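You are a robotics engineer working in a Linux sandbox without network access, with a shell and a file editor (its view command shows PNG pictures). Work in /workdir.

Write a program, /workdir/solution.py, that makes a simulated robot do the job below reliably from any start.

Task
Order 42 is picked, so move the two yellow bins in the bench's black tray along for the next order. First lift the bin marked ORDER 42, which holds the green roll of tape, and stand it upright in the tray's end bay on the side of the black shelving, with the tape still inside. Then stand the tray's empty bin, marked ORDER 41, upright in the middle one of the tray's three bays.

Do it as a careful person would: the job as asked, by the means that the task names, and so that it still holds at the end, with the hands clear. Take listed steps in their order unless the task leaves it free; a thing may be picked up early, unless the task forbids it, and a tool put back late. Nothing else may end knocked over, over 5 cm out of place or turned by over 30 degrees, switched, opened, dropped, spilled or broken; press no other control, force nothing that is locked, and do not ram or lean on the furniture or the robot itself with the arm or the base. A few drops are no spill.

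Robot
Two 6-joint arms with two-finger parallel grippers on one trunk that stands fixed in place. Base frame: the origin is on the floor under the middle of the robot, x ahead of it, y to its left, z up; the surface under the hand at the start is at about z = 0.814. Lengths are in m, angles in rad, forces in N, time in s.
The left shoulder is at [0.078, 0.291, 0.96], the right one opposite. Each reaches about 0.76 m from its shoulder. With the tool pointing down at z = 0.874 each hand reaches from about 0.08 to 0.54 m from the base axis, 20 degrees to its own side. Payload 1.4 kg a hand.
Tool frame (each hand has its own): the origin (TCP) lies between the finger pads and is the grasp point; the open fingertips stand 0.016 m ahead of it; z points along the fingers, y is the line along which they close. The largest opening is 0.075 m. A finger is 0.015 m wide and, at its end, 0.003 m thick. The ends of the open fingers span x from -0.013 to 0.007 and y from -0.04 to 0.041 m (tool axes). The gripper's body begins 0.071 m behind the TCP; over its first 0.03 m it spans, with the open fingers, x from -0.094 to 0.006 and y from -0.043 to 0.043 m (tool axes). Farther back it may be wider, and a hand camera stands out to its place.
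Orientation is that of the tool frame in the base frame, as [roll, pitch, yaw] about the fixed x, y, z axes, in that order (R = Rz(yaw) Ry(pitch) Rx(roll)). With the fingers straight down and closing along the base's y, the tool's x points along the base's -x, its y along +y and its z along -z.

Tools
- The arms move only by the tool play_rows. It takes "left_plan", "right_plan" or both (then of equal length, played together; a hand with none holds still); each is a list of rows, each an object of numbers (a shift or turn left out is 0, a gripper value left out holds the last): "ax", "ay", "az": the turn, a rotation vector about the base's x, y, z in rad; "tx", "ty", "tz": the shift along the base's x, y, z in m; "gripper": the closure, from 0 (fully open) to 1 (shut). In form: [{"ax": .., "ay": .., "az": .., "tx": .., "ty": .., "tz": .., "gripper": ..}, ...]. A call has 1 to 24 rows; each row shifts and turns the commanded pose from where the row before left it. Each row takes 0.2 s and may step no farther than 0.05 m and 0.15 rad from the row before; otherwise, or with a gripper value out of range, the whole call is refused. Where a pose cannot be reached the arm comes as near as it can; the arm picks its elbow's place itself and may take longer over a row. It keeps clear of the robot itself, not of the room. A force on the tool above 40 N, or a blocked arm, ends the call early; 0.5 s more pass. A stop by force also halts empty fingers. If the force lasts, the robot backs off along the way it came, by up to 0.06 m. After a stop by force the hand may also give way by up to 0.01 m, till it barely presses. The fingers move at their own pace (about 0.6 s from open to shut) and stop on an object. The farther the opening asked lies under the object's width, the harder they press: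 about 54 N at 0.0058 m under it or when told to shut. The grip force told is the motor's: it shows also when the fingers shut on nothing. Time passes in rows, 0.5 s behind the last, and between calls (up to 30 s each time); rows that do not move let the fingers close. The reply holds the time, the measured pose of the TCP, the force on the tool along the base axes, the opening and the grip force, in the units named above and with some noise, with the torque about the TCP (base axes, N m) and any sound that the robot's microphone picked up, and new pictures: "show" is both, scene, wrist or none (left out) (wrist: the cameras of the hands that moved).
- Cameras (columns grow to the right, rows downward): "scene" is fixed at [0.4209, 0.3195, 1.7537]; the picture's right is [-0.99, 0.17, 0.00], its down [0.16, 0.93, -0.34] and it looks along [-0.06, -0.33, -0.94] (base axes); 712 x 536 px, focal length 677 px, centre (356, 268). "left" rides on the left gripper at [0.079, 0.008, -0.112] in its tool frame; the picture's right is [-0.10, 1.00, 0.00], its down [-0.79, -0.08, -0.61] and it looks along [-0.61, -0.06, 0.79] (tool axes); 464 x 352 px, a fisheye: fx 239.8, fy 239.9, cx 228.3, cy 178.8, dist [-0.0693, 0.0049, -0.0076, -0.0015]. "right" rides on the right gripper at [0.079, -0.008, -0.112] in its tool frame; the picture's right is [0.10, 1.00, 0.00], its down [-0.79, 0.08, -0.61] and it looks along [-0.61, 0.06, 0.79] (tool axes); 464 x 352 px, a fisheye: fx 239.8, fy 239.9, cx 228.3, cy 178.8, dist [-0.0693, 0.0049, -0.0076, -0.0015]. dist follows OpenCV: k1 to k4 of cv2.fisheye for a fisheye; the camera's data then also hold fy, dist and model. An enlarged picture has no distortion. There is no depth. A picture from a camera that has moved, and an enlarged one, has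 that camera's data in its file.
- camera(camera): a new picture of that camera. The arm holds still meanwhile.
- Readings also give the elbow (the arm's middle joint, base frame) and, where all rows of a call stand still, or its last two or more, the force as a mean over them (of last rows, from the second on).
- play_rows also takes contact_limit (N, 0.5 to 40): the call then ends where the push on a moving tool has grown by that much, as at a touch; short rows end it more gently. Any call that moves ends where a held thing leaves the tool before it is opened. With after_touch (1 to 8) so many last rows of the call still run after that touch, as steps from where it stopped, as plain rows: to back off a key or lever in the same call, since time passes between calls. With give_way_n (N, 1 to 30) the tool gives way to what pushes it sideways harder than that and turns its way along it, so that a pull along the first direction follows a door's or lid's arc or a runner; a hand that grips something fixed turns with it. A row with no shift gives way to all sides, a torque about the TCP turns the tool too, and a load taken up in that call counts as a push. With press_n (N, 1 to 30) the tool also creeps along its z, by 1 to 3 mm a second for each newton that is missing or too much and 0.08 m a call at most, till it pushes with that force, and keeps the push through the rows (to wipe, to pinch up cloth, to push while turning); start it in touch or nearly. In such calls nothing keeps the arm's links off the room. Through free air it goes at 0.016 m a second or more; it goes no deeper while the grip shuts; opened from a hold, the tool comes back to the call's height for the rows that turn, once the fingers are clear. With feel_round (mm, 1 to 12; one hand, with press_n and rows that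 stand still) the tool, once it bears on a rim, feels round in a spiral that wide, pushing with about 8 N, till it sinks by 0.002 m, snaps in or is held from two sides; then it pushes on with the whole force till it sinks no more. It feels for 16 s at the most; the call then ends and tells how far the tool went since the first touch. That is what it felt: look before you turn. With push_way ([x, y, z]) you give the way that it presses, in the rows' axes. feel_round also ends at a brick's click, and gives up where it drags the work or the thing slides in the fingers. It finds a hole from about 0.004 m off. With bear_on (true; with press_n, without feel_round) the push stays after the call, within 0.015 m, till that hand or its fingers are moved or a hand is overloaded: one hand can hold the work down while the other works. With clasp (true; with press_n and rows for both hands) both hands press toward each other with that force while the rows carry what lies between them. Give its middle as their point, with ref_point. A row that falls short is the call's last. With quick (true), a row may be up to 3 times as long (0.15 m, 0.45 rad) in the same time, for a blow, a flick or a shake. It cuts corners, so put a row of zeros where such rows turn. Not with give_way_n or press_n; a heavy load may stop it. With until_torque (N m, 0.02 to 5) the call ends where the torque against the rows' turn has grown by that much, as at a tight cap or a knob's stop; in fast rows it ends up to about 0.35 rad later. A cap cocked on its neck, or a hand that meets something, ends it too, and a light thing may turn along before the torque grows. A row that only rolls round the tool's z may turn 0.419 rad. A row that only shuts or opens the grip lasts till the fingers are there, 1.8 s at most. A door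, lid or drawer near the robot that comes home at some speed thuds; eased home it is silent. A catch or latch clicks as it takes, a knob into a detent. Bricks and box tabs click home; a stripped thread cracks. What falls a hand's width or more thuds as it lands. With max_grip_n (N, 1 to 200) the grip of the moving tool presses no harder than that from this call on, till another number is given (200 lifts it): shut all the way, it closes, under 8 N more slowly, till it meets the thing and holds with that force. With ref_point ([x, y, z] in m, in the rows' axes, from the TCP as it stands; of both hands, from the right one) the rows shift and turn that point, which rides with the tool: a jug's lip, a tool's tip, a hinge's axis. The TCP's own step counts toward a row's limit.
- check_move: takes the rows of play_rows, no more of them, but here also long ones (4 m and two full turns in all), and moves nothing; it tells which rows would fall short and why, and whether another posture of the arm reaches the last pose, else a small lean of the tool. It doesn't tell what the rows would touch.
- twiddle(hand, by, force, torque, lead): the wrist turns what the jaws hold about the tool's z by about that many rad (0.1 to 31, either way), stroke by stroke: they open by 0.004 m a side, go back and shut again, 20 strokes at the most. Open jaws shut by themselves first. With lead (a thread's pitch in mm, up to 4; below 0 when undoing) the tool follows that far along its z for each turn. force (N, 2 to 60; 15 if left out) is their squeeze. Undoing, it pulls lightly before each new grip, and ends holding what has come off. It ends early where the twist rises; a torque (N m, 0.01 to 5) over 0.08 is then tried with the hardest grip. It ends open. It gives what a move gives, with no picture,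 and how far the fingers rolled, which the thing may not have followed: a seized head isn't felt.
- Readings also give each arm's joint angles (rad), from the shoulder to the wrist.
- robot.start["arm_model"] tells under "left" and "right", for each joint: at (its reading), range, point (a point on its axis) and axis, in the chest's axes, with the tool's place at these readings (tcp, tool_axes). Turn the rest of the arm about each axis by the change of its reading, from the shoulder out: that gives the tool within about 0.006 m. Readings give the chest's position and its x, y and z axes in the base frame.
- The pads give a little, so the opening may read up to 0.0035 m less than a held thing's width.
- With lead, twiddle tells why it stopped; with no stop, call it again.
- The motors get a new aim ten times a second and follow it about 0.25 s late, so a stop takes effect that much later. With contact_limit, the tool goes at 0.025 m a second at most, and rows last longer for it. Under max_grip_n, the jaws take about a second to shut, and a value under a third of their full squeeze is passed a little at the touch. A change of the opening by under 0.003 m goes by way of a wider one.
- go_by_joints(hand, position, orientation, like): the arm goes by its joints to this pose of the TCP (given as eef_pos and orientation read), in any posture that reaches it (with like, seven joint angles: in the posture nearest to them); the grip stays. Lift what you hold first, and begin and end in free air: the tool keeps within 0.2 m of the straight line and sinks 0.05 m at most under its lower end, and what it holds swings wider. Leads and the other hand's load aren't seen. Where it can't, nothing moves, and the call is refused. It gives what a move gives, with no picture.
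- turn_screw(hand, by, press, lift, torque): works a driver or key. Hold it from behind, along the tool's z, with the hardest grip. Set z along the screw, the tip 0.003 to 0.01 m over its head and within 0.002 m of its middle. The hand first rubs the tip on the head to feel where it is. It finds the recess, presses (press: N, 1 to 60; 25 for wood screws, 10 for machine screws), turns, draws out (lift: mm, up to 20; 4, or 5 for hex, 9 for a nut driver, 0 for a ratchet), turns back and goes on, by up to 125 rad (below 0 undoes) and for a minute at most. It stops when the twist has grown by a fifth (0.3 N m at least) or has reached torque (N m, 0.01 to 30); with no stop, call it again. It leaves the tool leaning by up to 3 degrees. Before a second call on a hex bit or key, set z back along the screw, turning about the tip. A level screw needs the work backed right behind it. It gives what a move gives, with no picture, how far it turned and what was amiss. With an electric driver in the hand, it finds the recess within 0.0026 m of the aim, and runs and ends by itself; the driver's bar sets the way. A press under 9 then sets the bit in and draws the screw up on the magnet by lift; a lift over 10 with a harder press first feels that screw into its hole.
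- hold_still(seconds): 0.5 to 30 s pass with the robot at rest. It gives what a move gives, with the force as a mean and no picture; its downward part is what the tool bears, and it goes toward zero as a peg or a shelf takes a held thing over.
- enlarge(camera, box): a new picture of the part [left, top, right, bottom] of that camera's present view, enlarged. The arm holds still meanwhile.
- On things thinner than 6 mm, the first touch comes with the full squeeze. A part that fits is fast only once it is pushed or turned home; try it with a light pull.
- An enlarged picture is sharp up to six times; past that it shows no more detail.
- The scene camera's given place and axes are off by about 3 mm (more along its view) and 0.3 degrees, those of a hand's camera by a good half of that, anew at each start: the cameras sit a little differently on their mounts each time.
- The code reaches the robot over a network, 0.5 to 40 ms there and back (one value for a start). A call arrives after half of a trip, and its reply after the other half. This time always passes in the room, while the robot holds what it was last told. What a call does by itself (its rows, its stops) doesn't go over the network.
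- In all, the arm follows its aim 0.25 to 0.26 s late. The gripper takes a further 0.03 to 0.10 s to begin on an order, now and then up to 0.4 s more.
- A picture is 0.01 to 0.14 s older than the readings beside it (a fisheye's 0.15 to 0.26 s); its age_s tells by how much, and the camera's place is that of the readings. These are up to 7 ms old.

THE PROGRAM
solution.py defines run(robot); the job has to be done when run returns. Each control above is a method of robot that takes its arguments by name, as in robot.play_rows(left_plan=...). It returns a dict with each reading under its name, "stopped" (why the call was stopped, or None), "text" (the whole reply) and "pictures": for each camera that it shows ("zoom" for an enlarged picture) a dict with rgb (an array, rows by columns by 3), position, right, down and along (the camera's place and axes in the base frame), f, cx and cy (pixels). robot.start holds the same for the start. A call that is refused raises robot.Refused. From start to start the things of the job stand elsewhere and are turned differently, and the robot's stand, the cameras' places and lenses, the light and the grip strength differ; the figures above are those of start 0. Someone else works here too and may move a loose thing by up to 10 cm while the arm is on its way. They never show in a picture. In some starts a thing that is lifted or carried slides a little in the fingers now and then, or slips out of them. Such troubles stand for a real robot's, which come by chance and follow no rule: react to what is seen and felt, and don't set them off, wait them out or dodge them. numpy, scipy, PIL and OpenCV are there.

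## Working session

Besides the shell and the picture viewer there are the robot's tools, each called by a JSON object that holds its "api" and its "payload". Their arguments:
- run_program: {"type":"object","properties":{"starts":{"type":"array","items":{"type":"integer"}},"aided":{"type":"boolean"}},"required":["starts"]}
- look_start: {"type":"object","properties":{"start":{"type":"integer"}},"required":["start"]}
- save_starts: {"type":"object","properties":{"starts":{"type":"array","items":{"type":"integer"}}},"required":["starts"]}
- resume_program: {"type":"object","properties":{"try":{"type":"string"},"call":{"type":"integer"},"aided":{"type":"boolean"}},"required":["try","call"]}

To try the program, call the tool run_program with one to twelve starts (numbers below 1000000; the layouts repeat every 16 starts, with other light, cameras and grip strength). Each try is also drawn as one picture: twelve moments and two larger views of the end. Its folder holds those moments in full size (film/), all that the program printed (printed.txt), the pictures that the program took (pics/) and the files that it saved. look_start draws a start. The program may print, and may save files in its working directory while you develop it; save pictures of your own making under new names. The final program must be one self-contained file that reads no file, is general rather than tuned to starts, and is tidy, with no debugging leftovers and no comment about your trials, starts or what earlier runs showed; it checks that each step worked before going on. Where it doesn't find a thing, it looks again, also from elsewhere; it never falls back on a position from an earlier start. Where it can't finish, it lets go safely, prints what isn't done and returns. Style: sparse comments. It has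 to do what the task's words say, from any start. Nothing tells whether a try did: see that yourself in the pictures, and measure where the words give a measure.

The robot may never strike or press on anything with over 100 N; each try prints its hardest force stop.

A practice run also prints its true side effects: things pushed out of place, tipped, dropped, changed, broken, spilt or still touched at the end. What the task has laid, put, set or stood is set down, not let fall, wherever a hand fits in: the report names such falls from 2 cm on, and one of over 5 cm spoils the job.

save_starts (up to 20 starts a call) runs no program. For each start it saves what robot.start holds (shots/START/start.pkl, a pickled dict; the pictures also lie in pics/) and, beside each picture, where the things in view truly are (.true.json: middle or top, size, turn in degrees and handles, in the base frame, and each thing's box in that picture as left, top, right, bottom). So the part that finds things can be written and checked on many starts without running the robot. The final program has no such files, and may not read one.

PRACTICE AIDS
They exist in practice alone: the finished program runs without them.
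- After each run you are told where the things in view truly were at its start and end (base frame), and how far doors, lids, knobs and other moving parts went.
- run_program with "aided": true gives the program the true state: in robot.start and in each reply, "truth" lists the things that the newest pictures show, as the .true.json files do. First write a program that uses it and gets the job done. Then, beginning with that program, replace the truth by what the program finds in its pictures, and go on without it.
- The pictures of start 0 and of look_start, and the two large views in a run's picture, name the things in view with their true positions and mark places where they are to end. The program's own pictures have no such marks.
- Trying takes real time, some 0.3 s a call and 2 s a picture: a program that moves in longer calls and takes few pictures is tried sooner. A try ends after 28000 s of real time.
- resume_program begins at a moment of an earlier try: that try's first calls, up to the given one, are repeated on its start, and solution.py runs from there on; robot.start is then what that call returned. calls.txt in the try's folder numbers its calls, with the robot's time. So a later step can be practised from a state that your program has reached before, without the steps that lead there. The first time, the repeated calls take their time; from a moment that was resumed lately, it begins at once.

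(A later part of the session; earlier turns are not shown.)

{"api": "run_program", "payload": {"starts": [5,13,11,14,12,8,9,2], "aided": true}}

```text
start 5: the program ran to its end; ended at 179 s after 146 calls; force stops 0; side effects: none; picture: runs/009_start5/film.png
truly, at the start (base frame, m): parts bin middle [0.56, -0.034, 0.877], turned -89.0 degrees; right tray bay top [0.533, -0.206, 0.814], turned -90.0 degrees; parts bin middle [0.562, 0.133, 0.877], turned -90.0 degrees; middle tray bay top [0.533, -0.038, 0.814], turned -90.0 degrees; insulating tape middle [0.547, -0.034, 0.827], turned -90.0 degrees
truly, at the end (base frame, m): parts bin middle [0.533, -0.209, 0.877], turned -90.0 degrees; right tray bay top [0.533, -0.206, 0.814], turned -90.0 degrees; parts bin middle [0.536, -0.046, 0.877], turned -90.0 degrees; middle tray bay top [0.533, -0.038, 0.814], turned -90.0 degrees; insulating tape middle [0.519, -0.211, 0.827], turned -90.0 degrees; parts bin middle [0.22, -0.733, 1.061], turned -179.0 degrees
truly, parts that move: tare key slides from 0 (shut) to 2 (open) mm: -0 at the start, -0 to -0 on the way, -0 at the end; clamp lever turns from 0 (shut) to 75 (open) degrees: 0 at the start, 0 to 0 on the way, 0 at the end; tablet holder slides from 0 (shut) to 60 (open) mm: -0 at the start, -0 to -0 on the way, -0 at the end
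-1.3] lag[5 3 16 | 1.4 -2.3 0.3] gap9.8 grasp[-1 -64 94 | 2.3 -20.6 -0.4] 0.74 0.82 0.84
track  #95 t=117 est [ 530 -208  912] y0.4 t1.0 f32 TRUE d[-1  0  6] y0 t1 f26 err[6 0 -2 | -0.2 2.4 -1.2] lag[6 2 16 | 1.1 -2.8 -0.0] gap9.8 grasp[2 -63 94 | 2.1 -21.7 -0.1] 0.78 0.81 0.97
set_down#102 t=127 est [ 532 -208  882] y0.5 t0.6 f3 TRUE d[-1  1  5] y0 t0 f0 err[6 0 -2 | -0.2 2.4 -1.2] lag[4 1 -2 | 0.1 0.0 -0.1] gap9.8 F[-6.4, -1.0, -2.1]
survey #109 t=135 est [ 533 -208  878] y0.3 t0.1 f0 TRUE d[0 1 1] y0 t0 f0 in bay frame [2 -0 0 | -0.1 -0.0 0.1] True 1.00 1.00 0.97 0.97
survey #109 t=135 est [561 134 878] y0.3 t0.0 f0 TRUE d[-1  1  1] y0 t0 f0 in bay frame [30 173 0 | 0.0 -0.0 0.1] True 1.00 1.00 0.97 0.97
sight  #111 t=138 est [561 134 878] y0.3 t0.0 f0 TRUE d[-1  1  1] y0 t0 f0 err[0 0 0 | 0.0 0.0 0.0] lag[2 1 -0 | 0.2 0.2 0.3] gap75.2 new[0 2 3 | 0.3 -1.5 -1.7] 0.99
sight  #115 t=144 est [561 134 878] y0.3 t0.0 f0 TRUE d[-1  1  1] y0 t0 f0 err[0 2 3 | 0.3 -1.5 -1.7] lag[-0 1 -8 | 0.0 0.9 -0.0] gap75.2 new[0 -1 3 | 0.4 -1.6 -1.9] 0.96
take   #118 t=147 est [561 134 878] y0.3 t0.0 f0 TRUE d[-1  2  0] y0 t0 f0 err[0 -1 3 | 0.4 -1.6 -1.9] lag[-1 3 -6 | 0.9 0.8 -0.1] gap10.4 grasp[-19 64 101 | -0.8 -26.0 0.3] 0.96 0.97
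track  #124 t=152 est [545 140 909] y0.2 t3.2 f27 TRUE d[-1  1  1] y0 t4 f25 err[1 -0 4 | 1.2 -1.6 -2.0] lag[8 -6 19 | -2.0 -3.8 0.2] gap10.4 grasp[-19 63 102 | -2.6 -25.7 0.4] 0.86 0.99
track  #128 t=156 est [546 131 914] y0.1 t0.6 f35 TRUE d[0 1 1] y0 t1 f34 err[-1 -2 4 | 1.2 -1.7 -2.1] lag[6 -3 17 | -2.0 -2.8 0.2] gap10.4 grasp[-20 63 102 | -2.8 -25.7 0.6] 0.85 0.97
track  #133 t=162 est [539  49 912] y0.4 t0.3 f34 TRUE d[-1  1  2] y0 t1 f31 err[0 -1 4 | 1.0 -1.8 -1.8] lag[7 -7 9 | -1.5 -2.2 0.1] gap10.4 grasp[-20 62 102 | -2.8 -25.9 0.6] 0.83 0.99
track  #136 t=166 est [531 -42 913] y0.1 t0.1 f35 TRUE d[-1  0  2] y0 t1 f32 err[1 -2 4 | 0.6 -1.7 -1.9] lag[6 -6 9 | -1.7 -2.0 0.1] gap10.4 grasp[-19 62 102 | -3.0 -25.8 0.7] 0.87 0.97
set_down#139 t=170 est [535 -46 879] y0.1 t0.5 f1 TRUE d[-1  0  1] y0 t0 f0 err[1 -2 4 | 0.6 -1.7 -1.9] lag[2 -2 -1 | -0.1 -0.2 0.1] gap10.4 F[-5.0, 2.8, -1.2]
survey #146 t=178 est [ 533 -208  878] y0.3 t0.0 f0 TRUE d[0 1 1] y0 t0 f0 in bay frame [2 -0 0 | -0.0 -0.0 0.1] True 0.99 1.00 1.00 1.00
survey #146 t=178 est [536 -46 878] y0.1 t0.0 f0 TRUE d[0 0 1] y0 t0 f0 in bay frame [5 -7 0 | -0.0 -0.0 -0.1] True 0.99 1.00 1.00 1.00
Done: ORDER 42 stands in the end bay with its tape, and ORDER 41 in the middle bay.

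start 13: the program ran to its end; ended at 89 s after 77 calls; force stops 0; side effects: none; picture: runs/009_start13/film.png
truly, at the start (base frame, m): parts bin middle [0.573, 0.066, 0.877], turned -89.0 degrees; right tray bay top [0.533, -0.106, 0.814], turned -90.0 degrees; parts bin middle [0.574, 0.233, 0.877], turned -90.0 degrees; middle tray bay top [0.533, 0.062, 0.814], turned -90.0 degrees; insulating tape middle [0.559, 0.066, 0.827], turned -90.0 degrees
truly, at the end (base frame, m): parts bin middle [0.533, -0.107, 0.877], turned -90.0 degrees; right tray bay top [0.533, -0.106, 0.814], turned -90.0 degrees; parts bin middle [0.534, 0.06, 0.877], turned -90.0 degrees; middle tray bay top [0.533, 0.062, 0.814], turned -90.0 degrees; parts bin middle [0.22, -0.633, 1.061], turned -179.0 degrees; insulating tape middle [0.519, -0.107, 0.827], turned -90.0 degrees
truly, parts that move: clamp lever turns from 0 (shut) to 75 (open) degrees: 0 at the start, 0 to 0 on the way, 0 at the end
.3 0.8 -2.3] lag[9 5 24 | 2.8 -3.6 0.0] gap9.8 grasp[-28 -64 96 | 2.6 -29.8 -0.6] 0.84 0.98
track  #31 t=35 est [ 533 -107  913] y0.2 t0.6 f34 TRUE d[ 1 -1 -3] y0 t1 f37 err[4 -0 -4 | 0.7 1.1 -2.3] lag[9 5 21 | 2.0 -3.8 0.3] gap9.8 grasp[-28 -64 95 | 2.8 -29.7 -0.7] 0.86 1.00
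set_down#34 t=39 est [ 532 -107  876] y0.7 t1.2 f-4 TRUE d[-1  0 -3] y0 t1 f-1 err[4 -0 -4 | 0.7 1.1 -2.3] lag[8 4 7 | 0.9 -1.6 -0.1] gap9.8 F[-3.8, -1.7, -1.4]
survey #41 t=47 est [ 534 -108  877] y0.4 t0.0 f-0 TRUE d[ 1 -1  0] y0 t0 f0 in bay frame [0 -0 -0 | -0.0 0.0 0.2] True 1.00 0.99 1.00 0.99
survey #41 t=47 est [573 231 877] y0.5 t0.0 f-0 TRUE d[-1 -2  0] y0 t0 f0 in bay frame [41 170 -0 | 0.0 -0.0 0.3] True 1.00 0.99 1.00 0.99
sight  #43 t=50 est [573 231 877] y0.5 t0.0 f-0 TRUE d[-1 -2  0] y0 t0 f0 err[0 0 0 | 0.0 0.0 0.0] lag[2 0 -3 | -0.2 0.7 -0.3] gap75.0 new[-1 -2 1 | 0.9 0.3 -1.0] 0.99
sight  #47 t=55 est [573 231 877] y0.5 t0.0 f-0 TRUE d[-1 -2  0] y0 t0 f0 err[-1 -2 1 | 0.9 0.3 -1.0] lag[-1 -1 -7 | -0.3 0.6 0.4] gap75.0 new[-1 -4 1 | 1.1 0.2 -1.2] 0.99
take   #50 t=58 est [573 231 877] y0.5 t0.0 f-0 TRUE d[-1 -2 -1] y0 t0 f0 err[-1 -4 1 | 1.1 0.2 -1.2] lag[-1 2 -3 | 1.0 0.4 0.1] gap10.3 grasp[-9 63 99 | -1.2 -21.8 0.6] 0.99 1.00
track  #55 t=62 est [552 235 907] y0.2 t2.5 f26 TRUE d[-1 -1 -1] y0 t3 f26 err[-1 -2 -0 | 1.8 0.1 -1.2] lag[5 -5 17 | -1.1 -2.6 -0.1] gap9.7 grasp[-9 63 99 | -2.8 -21.9 0.5] 0.86 0.98
track  #58 t=65 est [551 228 910] y-0.3 t0.5 f32 TRUE d[-1 -1 -2] y0 t1 f32 err[-2 -4 -1 | 1.6 0.0 -1.3] lag[6 -3 18 | -1.6 -2.7 0.2] gap9.7 grasp[-10 63 99 | -2.9 -21.9 0.6] 0.86 0.99
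track  #62 t=69 est [544 150 913] y0.6 t0.3 f35 TRUE d[ 0 -1 -2] y1 t0 f37 err[-1 -1 -1 | 1.7 -0.5 -1.1] lag[5 -5 16 | -1.2 -2.7 -0.1] gap9.7 grasp[-10 63 99 | -2.9 -22.2 0.6] 0.86 0.92
track  #67 t=76 est [533  60 914] y0.0 t0.4 f35 TRUE d[ 0 -1 -2] y0 t1 f38 err[-1 -2 -1 | 1.6 -0.7 -1.1] lag[5 -4 4 | -1.3 -1.3 0.2] gap9.7 grasp[-10 63 99 | -3.1 -22.0 0.6] 0.90 0.94
set_down#70 t=80 est [534  58 876] y-0.0 t0.3 f-2 TRUE d[-1 -2 -2] y0 t1 f0 err[-1 -2 -1 | 1.6 -0.7 -1.1] lag[3 -3 -2 | -0.2 -0.2 0.2] gap9.7 F[-3.7, 2.0, -1.6]
survey #77 t=88 est [ 534 -108  877] y0.4 t0.0 f-0 TRUE d[ 1 -1  0] y0 t0 f0 in bay frame [0 -0 -0 | -0.0 0.0 0.2] True 1.00 0.99 0.94 0.93
survey #77 t=88 est [534  59 877] y0.0 t0.0 f-0 TRUE d[ 0 -1  0] y0 t0 f0 in bay frame [2 -2 -0 | -0.0 -0.0 -0.1] True 1.00 0.99 0.94 0.93
Done: ORDER 42 stands in the end bay with its tape, and ORDER 41 in the middle bay.

start 11: the program ran to its end; ended at 92 s after 73 calls; force stops 0; side effects: none; picture: runs/009_start11/film.png
truly, at the start (base frame, m): parts bin middle [0.536, 0.066, 0.877], turned -89.0 degrees; right tray bay top [0.533, -0.106, 0.814], turned -90.0 degrees; parts bin middle [0.537, 0.233, 0.877], turned -90.0 degrees; middle tray bay top [0.533, 0.063, 0.814], turned -90.0 degrees; insulating tape middle [0.523, 0.066, 0.827], turned -90.0 degrees
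truly, at the end (base frame, m): parts bin middle [0.534, -0.107, 0.877], turned -90.0 degrees; right tray bay top [0.533, -0.106, 0.814], turned -90.0 degrees; parts bin middle [0.534, 0.06, 0.877], turned -90.0 degrees; middle tray bay top [0.533, 0.063, 0.814], turned -90.0 degrees; parts bin middle [0.22, -0.633, 1.061], turned -179.0 degrees; insulating tape middle [0.521, -0.106, 0.827], turned -90.0 degrees
truly, parts that move: clamp lever turns from 0 (shut) to 75 (open) degrees: 0 at the start, 0 to 0 on the way, 0 at the end
 0.9 0.1] lag[6 7 23 | 3.5 -3.2 -0.5] gap10.3 grasp[-18 -61 102 | 3.1 -29.7 -0.6] 0.90 0.96
track  #26 t=30 est [529 -20 916] y-0.5 t0.3 f37 TRUE d[-2 -4  1] y0 t0 f38 err[-1 -1 -3 | 0.9 0.8 0.2] lag[8 6 21 | 2.9 -3.4 0.1] gap10.3 grasp[-18 -62 101 | 3.5 -29.7 -0.6] 0.89 0.93
track  #30 t=35 est [ 530 -109  913] y0.3 t0.3 f35 TRUE d[-1 -3 -1] y0 t1 f35 err[-1 0 -3 | 0.9 0.9 0.3] lag[8 3 20 | 2.0 -3.6 0.1] gap10.3 grasp[-19 -61 101 | 3.7 -29.7 -0.6] 0.90 0.97
set_down#33 t=40 est [ 531 -109  875] y0.6 t0.7 f-4 TRUE d[-3 -2 -3] y0 t0 f0 err[-1 0 -3 | 0.9 0.9 0.3] lag[6 2 4 | 0.7 -1.0 -0.2] gap10.3 F[-5.2, -2.3, -1.8]
survey #40 t=48 est [ 532 -110  877] y0.3 t0.1 f-0 TRUE d[-2 -3  0] y0 t0 f0 in bay frame [3 1 -0 | -0.0 0.0 0.3] True 0.98 0.94 0.93 0.92
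survey #40 t=48 est [535 229 877] y0.2 t0.0 f-0 TRUE d[-2 -4  0] y0 t0 f0 in bay frame [6 171 -0 | -0.0 0.0 0.2] True 0.98 0.94 0.93 0.92
sight  #42 t=53 est [535 229 877] y0.2 t0.0 f-0 TRUE d[-2 -4  0] y0 t0 f0 err[0 0 0 | 0.0 0.0 0.0] lag[1 -1 -1 | -0.3 0.4 -0.1] gap75.0 new[-3 -5 -0 | -1.0 0.6 1.2] 0.96
sight  #46 t=58 est [535 229 877] y0.2 t0.0 f-0 TRUE d[-2 -4  0] y0 t0 f0 err[-3 -5 -0 | -1.0 0.6 1.2] lag[1 -0 -5 | 0.2 0.2 -0.1] gap75.0 new[-3 -6 -0 | -1.0 0.6 1.1] 1.00
take   #49 t=61 est [535 229 877] y0.2 t0.0 f-0 TRUE d[-3 -4 -1] y0 t0 f0 err[-3 -6 -0 | -1.0 0.6 1.1] lag[-1 2 -5 | 0.7 0.3 -0.3] gap10.3 grasp[-8 63 102 | -0.5 -22.2 0.3] 1.00 0.91
track  #55 t=67 est [533 232 909] y0.1 t3.0 f28 TRUE d[-2 -4 -1] y0 t4 f28 err[-3 -6 -1 | -0.1 0.8 1.3] lag[5 -4 14 | -1.3 -2.5 0.1] gap10.2 grasp[-8 63 103 | -2.4 -22.2 0.8] 0.91 0.93
track  #60 t=73 est [531 146 913] y0.4 t0.5 f35 TRUE d[-2 -4 -1] y1 t1 f36 err[-2 -4 -1 | 0.1 0.6 1.5] lag[6 -6 5 | -1.1 -1.3 -0.2] gap10.2 grasp[-8 62 102 | -2.7 -22.4 0.8] 0.93 0.93
track  #63 t=77 est [530  57 910] y-0.4 t0.1 f33 TRUE d[-2 -4 -1] y0 t1 f33 err[-2 -3 -1 | 0.1 0.6 1.4] lag[5 -5 6 | -1.1 -1.3 0.2] gap10.2 grasp[-8 62 102 | -2.8 -22.4 0.8] 0.92 0.95
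set_down#66 t=82 est [532  56 877] y-0.4 t0.4 f-1 TRUE d[-2 -3 -2] y0 t1 f0 err[-2 -3 -1 | 0.1 0.6 1.4] lag[3 -4 -2 | -0.1 -0.2 0.3] gap10.2 F[-5.2, 2.0, -1.9]
survey #73 t=90 est [ 532 -110  877] y0.3 t0.0 f-0 TRUE d[-2 -3  0] y0 t0 f0 in bay frame [3 1 -0 | -0.0 0.0 0.3] True 0.96 0.95 0.98 0.95
survey #73 t=90 est [531  56 877] y-0.4 t0.0 f-0 TRUE d[-3 -4  0] y0 t0 f0 in bay frame [3 -1 -0 | 0.0 0.0 -0.4] True 0.96 0.95 0.98 0.95
Done: ORDER 42 stands in the end bay with its tape, and ORDER 41 in the middle bay.

start 14: the program ran to its end; ended at 86 s after 75 calls; force stops 0; side effects: none; picture: runs/009_start14/film.png
truly, at the start (base frame, m): parts bin middle [0.454, 0.016, 0.877], turned -89.0 degrees; right tray bay top [0.433, -0.156, 0.814], turned -90.0 degrees; parts bin middle [0.455, 0.183, 0.877], turned -90.0 degrees; insulating tape middle [0.44, 0.016, 0.827], turned -90.0 degrees
truly, at the end (base frame, m): parts bin middle [0.435, -0.155, 0.877], turned -90.0 degrees; right tray bay top [0.433, -0.156, 0.814], turned -90.0 degrees; parts bin middle [0.436, 0.013, 0.877], turned -90.0 degrees; middle tray bay top [0.433, 0.012, 0.814], turned -90.0 degrees; insulating tape middle [0.422, -0.155, 0.827], turned -91.0 degrees
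truly, parts that move: clamp lever turns from 0 (shut) to 75 (open) degrees: 0 at the start, 0 to 0 on the way, 0 at the end; tablet holder slides from 0 (shut) to 60 (open) mm: -0 at the start, -0 to -0 on the way, -0 at the end
.2 4.1 -1.2] lag[5 3 11 | 1.9 -2.8 0.3] gap9.7 grasp[-6 -63 95 | 1.4 -21.3 -0.7] 0.80 0.93
track  #29 t=32 est [ 432 -157  914] y0.2 t0.6 f36 TRUE d[ 1 -1  5] y0 t0 f31 err[12 3 -10 | -1.3 3.7 -1.5] lag[6 3 11 | 1.8 -3.0 0.2] gap9.7 grasp[2 -58 92 | 2.3 -22.2 -0.8] 0.59 0.59 0.91
set_down#34 t=40 est [ 435 -155  881] y0.6 t0.6 f2 TRUE d[0 0 4] y0 t0 f0 err[12 3 -10 | -1.3 3.7 -1.5] lag[2 1 -1 | 0.0 -0.3 -0.1] gap9.7 F[-6.5, -2.3, -0.7]
survey #41 t=47 est [ 436 -158  878] y0.7 t0.0 f0 TRUE d[ 1 -3  1] y0 t0 f0 in bay frame [4 -1 0 | 0.0 -0.0 0.3] True 0.99 1.00 0.91 0.91
survey #41 t=47 est [453 180 878] y0.9 t0.1 f-0 TRUE d[-2 -3  1] y0 t0 f0 in bay frame [22 168 0 | -0.1 0.0 0.5] True 0.99 1.00 0.91 0.91
sight  #43 t=51 est [453 180 878] y0.9 t0.1 f-0 TRUE d[-2 -3  1] y0 t0 f0 err[0 0 0 | 0.0 0.0 0.0] lag[4 -2 -0 | -0.1 -0.2 0.2] gap74.7 new[-4 -4 -0 | -0.1 0.3 -1.3] 1.00
sight  #47 t=56 est [453 180 878] y0.9 t0.1 f-0 TRUE d[-2 -3  1] y0 t0 f0 err[-4 -4 -0 | -0.1 0.3 -1.3] lag[-0 1 -5 | 0.1 0.5 -0.0] gap74.7 new[-3 -4 -0 | -0.1 0.4 -1.5] 0.98
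take   #50 t=58 est [453 180 878] y0.9 t0.1 f-0 TRUE d[-2 -5  0] y0 t0 f0 err[-3 -4 -0 | -0.1 0.4 -1.5] lag[-1 2 -3 | 0.8 0.6 -0.1] gap10.5 grasp[-8 64 100 | -0.7 -22.2 0.2] 0.98 0.98
track  #55 t=63 est [441 188 907] y0.8 t4.1 f25 TRUE d[-1 -2 -1] y0 t4 f25 err[-3 -4 -0 | 1.4 0.1 -1.3] lag[8 -5 15 | -1.5 -3.1 -0.2] gap10.1 grasp[-8 62 101 | -2.5 -22.0 0.5] 0.94 0.97
track  #58 t=64 est [442 178 914] y0.2 t0.4 f36 TRUE d[-2 -2 -1] y0 t0 f37 err[-3 -6 -0 | 1.5 0.1 -1.4] lag[7 -4 13 | -1.4 -2.7 0.0] gap10.1 grasp[-8 61 101 | -2.6 -21.9 0.5] 0.94 0.96
track  #62 t=69 est [438  99 914] y0.6 t0.6 f35 TRUE d[-1 -3  0] y0 t0 f36 err[-2 -4 0 | 1.7 -0.0 -1.3] lag[7 -7 6 | -1.4 -1.3 0.3] gap10.1 grasp[-8 61 101 | -2.7 -21.9 0.4] 0.96 1.00
track  #65 t=72 est [434  13 911] y0.5 t0.2 f33 TRUE d[ 0 -2  1] y0 t0 f31 err[-0 -2 -0 | 1.6 0.2 -1.4] lag[5 -7 7 | -1.5 -1.1 0.3] gap10.1 grasp[-8 61 101 | -2.8 -22.0 0.4] 0.95 0.85
set_down#68 t=76 est [436  11 879] y0.5 t0.5 f1 TRUE d[ 0 -2  1] y0 t0 f0 err[-0 -2 -0 | 1.6 0.2 -1.4] lag[3 -4 1 | -0.3 -0.4 0.2] gap10.1 F[-3.2, 3.5, -1.6]
survey #75 t=84 est [ 436 -158  878] y0.6 t0.0 f0 TRUE d[ 1 -3  1] y0 t0 f0 in bay frame [4 -1 0 | 0.0 -0.0 0.2] True 0.86 0.86 0.88 0.89
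survey #75 t=84 est [436  11 878] y0.5 t0.1 f0 TRUE d[ 0 -2  1] y0 t0 f0 in bay frame [5 -1 0 | 0.1 -0.0 0.1] True 0.86 0.86 0.88 0.89
Done: ORDER 42 stands in the end bay with its tape, and ORDER 41 in the middle bay.

start 12: the program ran to its end; ended at 95 s after 78 calls; force stops 0; side effects: none; picture: runs/009_start12/film.png
truly, at the start (base frame, m): parts bin middle [0.512, -0.034, 0.877], turned -89.0 degrees; right tray bay top [0.483, -0.206, 0.814], turned -90.0 degrees; parts bin middle [0.514, 0.133, 0.877], turned -90.0 degrees; middle tray bay top [0.483, -0.038, 0.814], turned -90.0 degrees; insulating tape middle [0.499, -0.034, 0.827], turned -90.0 degrees
truly, at the end (base frame, m): parts bin middle [0.478, -0.207, 0.877], turned -90.0 degrees; right tray bay top [0.483, -0.206, 0.814], turned -90.0 degrees; parts bin middle [0.483, -0.04, 0.877], turned -90.0 degrees; middle tray bay top [0.483, -0.038, 0.814], turned -90.0 degrees; insulating tape middle [0.465, -0.207, 0.827], turned -91.0 degrees
truly, parts that move: clamp lever turns from 0 (shut) to 75 (open) degrees: 0 at the start, 0 to 0 on the way, 0 at the end; tablet holder slides from 0 (shut) to 60 (open) mm: -0 at the start, -0 to -0 on the way, -0 at the end
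 err[6 4 -8 | -0.5 2.2 0.4] lag[7 3 14 | 1.4 -2.8 0.0] gap10.0 grasp[1 -60 94 | 2.1 -21.0 0.1] 0.79 0.75 0.98
track  #33 t=39 est [ 477 -200  914] y-0.2 t0.4 f36 TRUE d[-6  2  3] y0 t0 f33 err[9 7 -10 | 0.4 2.4 1.0] lag[5 3 13 | 1.3 -2.7 0.2] gap10.0 grasp[4 -59 92 | 2.9 -20.9 0.7] 0.78 0.78 1.00
track  #36 t=42 est [ 476 -204  909] y0.8 t1.5 f28 TRUE d[-6  1 -2] y0 t0 f33 err[5 4 -8 | 0.8 4.9 1.0] lag[5 3 12 | 1.1 -2.7 0.1] gap10.0 grasp[1 -61 99 | 3.1 -16.8 0.1] 0.78 0.61 0.97
set_down#39 t=47 est [ 472 -205  877] y0.8 t0.3 f-1 TRUE d[-6  2 -3] y0 t1 f-1 err[5 4 -8 | 0.8 4.9 1.0] lag[7 4 6 | 0.6 -1.5 0.2] gap10.0 F[-4.4, -0.6, -2.5]
survey #46 t=54 est [ 472 -204  878] y0.3 t0.1 f0 TRUE d[-6  3  1] y0 t0 f0 in bay frame [-3 -2 0 | 0.1 0.0 0.2] True 0.99 0.98 1.00 1.00
survey #46 t=54 est [507 135 878] y0.4 t0.1 f0 TRUE d[-7  2  1] y0 t0 f0 in bay frame [32 170 0 | 0.1 -0.0 0.3] True 0.99 0.98 1.00 1.00
sight  #48 t=59 est [507 135 878] y0.4 t0.1 f0 TRUE d[-7  2  1] y0 t0 f0 err[0 0 0 | 0.0 0.0 0.0] lag[5 -2 0 | -0.3 -0.4 0.2] gap75.0 new[-8 3 6 | 0.2 -3.3 2.2] 1.00
sight  #52 t=64 est [507 135 878] y0.4 t0.1 f0 TRUE d[-7  2  1] y0 t0 f0 err[-8 3 6 | 0.2 -3.3 2.2] lag[-0 2 -7 | -0.0 0.8 -0.1] gap75.0 new[-8 0 5 | 0.5 -3.3 2.0] 0.99
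take   #55 t=68 est [507 135 878] y0.4 t0.1 f0 TRUE d[-7  5  0] y0 t0 f0 err[-8 0 5 | 0.5 -3.3 2.0] lag[-1 3 -4 | 0.9 0.7 -0.2] gap10.2 grasp[-9 64 101 | -0.9 -22.0 0.1] 0.99 0.99
track  #60 t=72 est [490 140 909] y-0.2 t3.1 f28 TRUE d[-7  2  0] y0 t3 f26 err[-6 0 6 | 1.5 -3.3 2.1] lag[7 -5 15 | -1.4 -2.9 -0.1] gap9.9 grasp[-9 64 102 | -2.3 -21.9 0.6] 0.88 1.00
track  #65 t=79 est [483  49 914] y0.6 t0.6 f35 TRUE d[-6  3  2] y0 t0 f34 err[-7 -1 7 | 1.7 -3.5 2.3] lag[6 -6 5 | -1.7 -1.1 0.1] gap9.9 grasp[-10 64 102 | -2.4 -21.9 0.5] 0.90 0.98
track  #68 t=82 est [475 -35 912] y-0.0 t0.6 f33 TRUE d[-6  3  3] y0 t1 f30 err[-8 -3 8 | 1.2 -3.4 2.1] lag[5 -7 7 | -1.5 -1.4 0.1] gap9.9 grasp[-10 64 102 | -2.5 -21.9 0.6] 0.89 1.00
set_down#71 t=87 est [477 -36 880] y-0.1 t0.3 f2 TRUE d[-6  4  2] y0 t0 f0 err[-8 -3 8 | 1.2 -3.4 2.1] lag[3 -5 -2 | -0.7 -0.2 0.2] gap9.9 F[-9.2, 8.1, -4.0]
survey #78 t=95 est [ 472 -205  878] y0.3 t0.1 f0 TRUE d[-6  2  1] y0 t0 f0 in bay frame [-3 -2 0 | 0.1 -0.0 0.1] True 1.00 0.96 0.98 0.97
survey #78 t=95 est [477 -37 878] y0.1 t0.1 f0 TRUE d[-6  3  1] y0 t0 f0 in bay frame [2 -3 0 | 0.1 0.0 -0.1] True 1.00 0.96 0.98 0.97
Done: ORDER 42 stands in the end bay with its tape, and ORDER 41 in the middle bay.

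start 8: the program ran to its end; ended at 102 s after 83 calls; force stops 0; side effects: none; picture: runs/009_start8/film.png
truly, at the start (base frame, m): parts bin middle [0.505, 0.016, 0.877], turned -89.0 degrees; right tray bay top [0.533, -0.156, 0.814], turned -90.0 degrees; parts bin middle [0.507, 0.183, 0.877], turned -90.0 degrees; middle tray bay top [0.533, 0.013, 0.814], turned -90.0 degrees; insulating tape middle [0.492, 0.016, 0.827], turned -90.0 degrees
truly, at the end (base frame, m): parts bin middle [0.532, -0.161, 0.877], turned -90.0 degrees; right tray bay top [0.533, -0.156, 0.814], turned -90.0 degrees; parts bin middle [0.532, 0.006, 0.877], turned -90.0 degrees; middle tray bay top [0.533, 0.013, 0.814], turned -90.0 degrees; insulating tape middle [0.519, -0.162, 0.827], turned -91.0 degrees; parts bin middle [0.22, -0.683, 1.061], turned -179.0 degrees
truly, parts that move: clamp lever turns from 0 (shut) to 75 (open) degrees: 0 at the start, 0 to 0 on the way, 0 at the end; tablet holder slides from 0 (shut) to 60 (open) mm: -0 at the start, -0 to -0 on the way, -0 at the end
.9 2.9] lag[4 4 17 | 1.8 -3.1 0.3] gap10.3 grasp[-3 -62 100 | 3.4 -16.9 -0.7] 0.62 0.71 0.90
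set_down#31 t=41 est [ 529 -164  878] y-0.0 t2.2 f-4 TRUE d[-3 -2 -1] y0 t1 f-1 err[-1 -1 0 | -3.7 1.9 2.9] lag[4 5 2 | 0.7 -0.6 0.1] gap10.3 F[-6.6, -1.9, -1.4]
survey #38 t=49 est [ 530 -166  878] y-0.1 t0.1 f0 TRUE d[-2 -5  1] y0 t0 f0 in bay frame [1 -3 1 | -0.1 -0.0 -0.1] True 0.99 1.00 1.00 1.00
survey #38 t=49 est [505 179 878] y0.3 t0.1 f0 TRUE d[-2 -4  1] y0 t0 f0 in bay frame [-24 174 0 | -0.1 -0.0 0.3] True 0.99 1.00 1.00 1.00
sight  #40 t=52 est [505 179 878] y0.3 t0.1 f0 TRUE d[-2 -4  1] y0 t0 f0 err[0 0 0 | 0.0 0.0 0.0] lag[1 -1 -1 | -0.2 0.6 0.3] gap75.2 new[-5 -1 -5 | -0.3 3.8 -1.3] 0.89
sight  #44 t=58 est [505 179 878] y0.3 t0.1 f0 TRUE d[-2 -4  1] y0 t0 f0 err[-5 -1 -5 | -0.3 3.8 -1.3] lag[-0 1 -5 | 0.4 0.4 -0.0] gap75.2 new[-4 -3 -7 | -0.6 4.1 -1.6] 0.96
take   #49 t=64 est [505 179 878] y0.3 t0.1 f0 TRUE d[-3 -4 -2] y0 t2 f0 err[-4 -3 -7 | -0.6 4.1 -1.6] lag[-1 5 2 | 1.4 0.1 0.2] gap9.8 grasp[-10 63 102 | -1.2 -22.0 0.1] 0.96 0.99
track  #54 t=69 est [520 183 913] y-0.0 t4.5 f25 TRUE d[-2 -4  1] y0 t5 f21 err[-6 -3 -6 | -0.1 4.0 -1.6] lag[5 -3 9 | -1.4 -2.0 0.0] gap9.7 grasp[-11 62 99 | -2.7 -17.7 0.4] 0.88 0.98
track  #58 t=72 est [517 178 915] y0.1 t0.3 f37 TRUE d[-2 -4  0] y0 t1 f36 err[-5 -4 -5 | -0.5 3.8 -1.5] lag[5 -3 6 | -1.3 -1.0 0.1] gap9.7 grasp[-11 62 98 | -2.9 -17.8 0.5] 0.86 0.99
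track  #61 t=76 est [525  99 913] y0.2 t0.2 f35 TRUE d[-2 -5  3] y0 t1 f30 err[-5 1 -4 | 0.1 4.0 -1.4] lag[5 -5 6 | -0.8 -0.8 0.2] gap9.7 grasp[-12 62 98 | -3.1 -17.8 0.4] 0.88 0.97
track  #67 t=83 est [528   9 910] y0.1 t1.9 f29 TRUE d[-2 -4  6] y0 t2 f24 err[-5 3 -4 | 1.7 4.1 -1.3] lag[3 -5 20 | -2.3 -2.6 -0.1] gap9.7 grasp[-11 62 98 | -3.2 -18.0 0.6] 0.86 0.97
track  #71 t=87 est [527   4 915] y-0.2 t0.3 f37 TRUE d[-3 -5  5] y0 t1 f30 err[-5 1 -4 | 1.5 4.1 -1.6] lag[7 -5 16 | -2.5 -2.4 0.2] gap9.7 grasp[-11 62 97 | -3.2 -17.8 0.6] 0.84 0.97
set_down#76 t=94 est [528   1 881] y-0.3 t0.6 f2 TRUE d[-3 -6  3] y0 t0 f0 err[-5 1 -4 | 1.5 4.1 -1.6] lag[6 -2 -1 | -0.1 -0.3 0.3] gap9.7 F[-7.6, 3.5, -2.1]
survey #83 t=102 est [ 530 -166  878] y-0.1 t0.0 f0 TRUE d[-2 -5  1] y0 t0 f0 in bay frame [1 -3 0 | -0.0 -0.0 -0.1] True 1.00 0.95 0.99 1.00
survey #83 t=102 est [530   3 878] y-0.2 t0.0 f0 TRUE d[-2 -3  1] y0 t0 f0 in bay frame [1 -3 0 | -0.0 0.0 -0.2] True 1.00 0.95 0.99 1.00
Done: ORDER 42 stands in the end bay with its tape, and ORDER 41 in the middle bay.

start 9: the program ran to its end; ended at 96 s after 82 calls; force stops 0; side effects: none; picture: runs/009_start9/film.png
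truly, at the start (base frame, m): parts bin middle [0.497, 0.016, 0.877], turned -89.0 degrees; right tray bay top [0.533, -0.156, 0.814], turned -90.0 degrees; parts bin middle [0.498, 0.183, 0.877], turned -90.0 degrees; middle tray bay top [0.533, 0.013, 0.814], turned -90.0 degrees; insulating tape middle [0.484, 0.016, 0.827], turned -90.0 degrees
truly, at the end (base frame, m): parts bin middle [0.534, -0.157, 0.877], turned -90.0 degrees; right tray bay top [0.533, -0.156, 0.814], turned -90.0 degrees; parts bin middle [0.538, 0.011, 0.877], turned -90.0 degrees; middle tray bay top [0.533, 0.013, 0.814], turned -90.0 degrees; insulating tape middle [0.522, -0.157, 0.827], turned -91.0 degrees; parts bin middle [0.22, -0.683, 1.061], turned -179.0 degrees
truly, parts that move: clamp lever turns from 0 (shut) to 75 (open) degrees: 0 at the start, 0 to 0 on the way, 0 at the end; tablet holder slides from 0 (shut) to 60 (open) mm: -0 at the start, -0 to -0 on the way, -0 at the end
4 f27 err[-5 2 1 | -3.5 1.1 4.4] lag[6 4 17 | 1.6 -3.2 0.7] gap10.2 grasp[-6 -61 103 | 2.7 -17.0 -0.4] 0.67 0.67 0.96
track  #34 t=39 est [ 532 -158  916] y0.1 t0.6 f38 TRUE d[-2 -1  2] y0 t0 f35 err[-6 2 3 | -3.4 0.7 4.6] lag[5 3 6 | 1.4 -1.2 0.1] gap10.2 grasp[-7 -62 104 | 2.6 -17.3 -0.4] 0.80 0.81 0.96
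set_down#37 t=44 est [ 532 -157  880] y0.2 t0.2 f2 TRUE d[-2  0  2] y0 t0 f0 err[-6 2 3 | -3.4 0.7 4.6] lag[4 2 -1 | 0.2 -0.1 -0.1] gap10.2 F[-1.7, -0.9, 0.1]
survey #44 t=51 est [ 533 -157  878] y0.2 t0.0 f1 TRUE d[-1  0  1] y0 t0 f0 in bay frame [1 0 1 | 0.0 -0.0 0.4] True 0.99 0.99 0.99 1.00
survey #44 t=51 est [498 184 878] y0.1 t0.0 f0 TRUE d[0 1 1] y0 t0 f0 in bay frame [-34 174 0 | -0.0 -0.0 0.4] True 0.99 0.99 0.99 1.00
sight  #46 t=54 est [498 184 878] y0.1 t0.0 f0 TRUE d[0 1 1] y0 t0 f0 err[0 0 0 | 0.0 0.0 0.0] lag[2 -0 -1 | -0.0 0.2 -0.2] gap75.1 new[-6 -0 -5 | 0.0 2.5 -0.7] 1.00
sight  #50 t=60 est [498 184 878] y0.1 t0.0 f0 TRUE d[0 1 1] y0 t0 f0 err[-6 -0 -5 | 0.0 2.5 -0.7] lag[1 3 -5 | 0.1 0.2 0.2] gap75.1 new[-5 -2 -6 | -0.1 2.7 -0.8] 0.99
take   #55 t=65 est [498 184 878] y0.1 t0.0 f0 TRUE d[-1 -2  0] y0 t1 f0 err[-5 -2 -6 | -0.1 2.7 -0.8] lag[-0 3 5 | 1.0 -0.4 -0.2] gap10.3 grasp[-10 64 100 | -0.7 -21.7 0.1] 0.99 1.00
track  #59 t=68 est [515 192 912] y-0.2 t4.1 f27 TRUE d[0 0 2] y0 t4 f23 err[-6 -3 -3 | 0.6 2.4 -0.8] lag[5 -3 6 | -1.3 -1.4 0.1] gap9.6 grasp[-10 60 99 | -2.7 -19.9 0.1] 0.93 0.98
track  #62 t=70 est [516 183 914] y-0.3 t0.4 f36 TRUE d[ 0 -1  3] y0 t1 f32 err[-6 -4 -2 | 0.7 2.4 -0.8] lag[5 -3 6 | -1.3 -1.2 0.3] gap9.6 grasp[-10 60 99 | -2.9 -19.8 0.2] 0.91 1.00
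track  #65 t=74 est [526 103 913] y0.1 t0.4 f35 TRUE d[ 0 -2  5] y0 t1 f29 err[-5 -1 -1 | 0.9 2.2 -0.6] lag[4 -5 7 | -1.3 -1.3 0.2] gap9.6 grasp[-10 60 98 | -3.0 -19.9 0.2] 0.93 0.99
track  #68 t=77 est [534  13 912] y-0.1 t0.7 f33 TRUE d[-1 -2  6] y0 t1 f28 err[-4 1 -1 | 1.4 2.1 -0.6] lag[3 -5 7 | -1.3 -1.2 0.1] gap9.6 grasp[-10 60 98 | -3.2 -19.8 0.2] 0.93 0.95
set_down#75 t=87 est [537  10 883] y0.0 t0.4 f4 TRUE d[-1 -1  6] y0 t0 f0 err[-4 1 -1 | 1.4 2.1 -0.6] lag[1 -3 -2 | 0.0 0.0 -0.0] gap9.6 F[-6.8, 3.6, -1.5]
survey #82 t=95 est [ 533 -157  878] y0.2 t0.0 f1 TRUE d[-1  0  1] y0 t0 f0 in bay frame [2 0 1 | 0.0 -0.0 0.4] True 0.99 0.99 0.99 0.99
survey #82 t=95 est [537  11 878] y-0.1 t0.0 f0 TRUE d[-1  0  1] y0 t0 f0 in bay frame [5 1 0 | 0.0 -0.0 0.2] True 0.99 0.99 0.99 0.99
Done: ORDER 42 stands in the end bay with its tape, and ORDER 41 in the middle bay.

start 2: the program ran to its end; ended at 110 s after 95 calls; force stops 0; side effects: none; picture: runs/009_start2/film.png
truly, at the start (base frame, m): parts bin middle [0.398, 0.066, 0.877], turned -89.0 degrees; right tray bay top [0.433, -0.106, 0.814], turned -90.0 degrees; parts bin middle [0.399, 0.233, 0.877], turned -90.0 degrees; middle tray bay top [0.433, 0.063, 0.814], turned -90.0 degrees; insulating tape middle [0.385, 0.066, 0.827], turned -90.0 degrees
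truly, at the end (base frame, m): parts bin middle [0.445, -0.106, 0.877], turned -89.0 degrees; right tray bay top [0.433, -0.106, 0.814], turned -90.0 degrees; parts bin middle [0.434, 0.057, 0.877], turned -90.0 degrees; middle tray bay top [0.433, 0.063, 0.814], turned -90.0 degrees; insulating tape middle [0.431, -0.106, 0.827], turned -90.0 degrees
truly, parts that move: clamp lever turns from 0 (shut) to 75 (open) degrees: 0 at the start, 0 to 0 on the way, 0 at the end; tablet holder slides from 0 (shut) to 60 (open) mm: -0 at the start, -0 to -0 on the way, -0 at the end
n bay frame [-31 173 0 | -0.0 -0.0 0.3] True 0.96 0.94 0.99 0.98
sight  #52 t=60 est [396 234 878] y0.5 t0.0 f0 TRUE d[-32  12   1] y0 t0 f0 err[0 0 0 | 0.0 0.0 0.0] lag[4 1 2 | -0.2 -0.3 -0.1] gap74.8 new[-12 2 1 | -0.3 -1.2 -1.4] 0.88
take!  #53 t=60 est [396 234 878] y0.5 t0.0 f0 TRUE d[-32  12   1] y0 t0 f0 err[0 0 0 | 0.0 0.0 0.0] lag[4 1 2 | -0.2 -0.3 -0.1] gap74.8 0.88 0.99
Looking again: ORDER 41 has been moved.
survey #59 t=65 est [ 442 -105  878] y0.9 t0.1 f0 TRUE d[-3  1  1] y1 t0 f0 in bay frame [15 3 0 | -0.1 -0.0 0.6] True 0.96 0.94 0.99 0.99
survey #59 t=65 est [424 223 878] y-0.4 t0.0 f0 TRUE d[-4  1  1] y0 t0 f0 in bay frame [-3 162 0 | -0.0 -0.0 -0.6] True 0.96 0.94 0.99 0.99
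sight  #61 t=68 est [424 223 878] y-0.4 t0.0 f0 TRUE d[-4  1  1] y0 t0 f0 err[0 0 0 | 0.0 0.0 0.0] lag[4 -0 2 | -0.3 -0.6 -0.1] gap75.0 new[-5 -0 1 | -0.5 -1.3 -1.5] 0.88
sight  #65 t=74 est [424 223 878] y-0.4 t0.0 f0 TRUE d[-4  1  1] y0 t0 f0 err[-5 -0 1 | -0.5 -1.3 -1.5] lag[-0 1 -5 | 0.1 0.3 0.6] gap75.0 new[-5 -0 1 | -0.6 -1.3 -1.7] 0.99
take   #68 t=77 est [424 223 878] y-0.4 t0.0 f0 TRUE d[-4  0  0] y-1 t0 f0 err[-5 -0 1 | -0.6 -1.3 -1.7] lag[-1 2 -3 | 0.7 0.4 0.2] gap10.5 grasp[-8 64 102 | -0.5 -22.2 0.5] 0.99 0.97
track  #73 t=81 est [425 229 907] y1.0 t3.1 f26 TRUE d[-4  1  0] y1 t4 f24 err[-4 0 2 | 0.0 -1.4 -1.8] lag[7 -3 13 | -1.1 -2.9 -0.0] gap10.2 grasp[-7 62 103 | -2.9 -22.0 0.4] 0.86 0.87
track  #76 t=84 est [426 221 913] y0.3 t0.5 f34 TRUE d[-4  0  0] y0 t1 f34 err[-5 -1 2 | 0.0 -1.3 -1.9] lag[7 -2 13 | -1.3 -2.6 -0.0] gap10.2 grasp[-8 63 103 | -3.2 -21.8 0.4] 0.86 0.88
track  #81 t=90 est [427 143 913] y0.5 t0.1 f35 TRUE d[-4  0  1] y0 t1 f34 err[-5 -0 2 | -0.1 -1.4 -1.5] lag[6 -5 4 | -1.1 -1.0 0.1] gap10.2 grasp[-9 62 103 | -3.3 -22.0 0.4] 0.80 0.80 0.69
track  #85 t=96 est [427  60 911] y0.2 t0.5 f33 TRUE d[-4  1  2] y0 t1 f30 err[-5 -1 3 | -0.3 -1.2 -1.5] lag[6 -6 7 | -1.5 -1.3 0.1] gap10.2 grasp[-9 62 103 | -3.4 -22.1 0.5] 0.81 0.70
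set_down#88 t=100 est [430  58 880] y0.2 t0.5 f2 TRUE d[-4  1  1] y0 t1 f0 err[-5 -1 3 | -0.3 -1.2 -1.5] lag[3 -3 0 | -0.3 -0.1 0.1] gap10.2 F[-3.0, 3.2, -1.9]
survey #95 t=108 est [ 442 -105  878] y0.9 t0.0 f0 TRUE d[-3  1  1] y1 t0 f0 in bay frame [15 2 0 | -0.0 -0.0 0.7] True 0.78 0.78 0.90 0.81
survey #95 t=108 est [431  58 878] y0.0 t0.0 f0 TRUE d[-3  1  1] y0 t0 f0 in bay frame [4 -3 0 | -0.0 -0.0 -0.2] True 0.78 0.78 0.90 0.81
Done: ORDER 42 stands in the end bay with its tape, and ORDER 41 in the middle bay.
```

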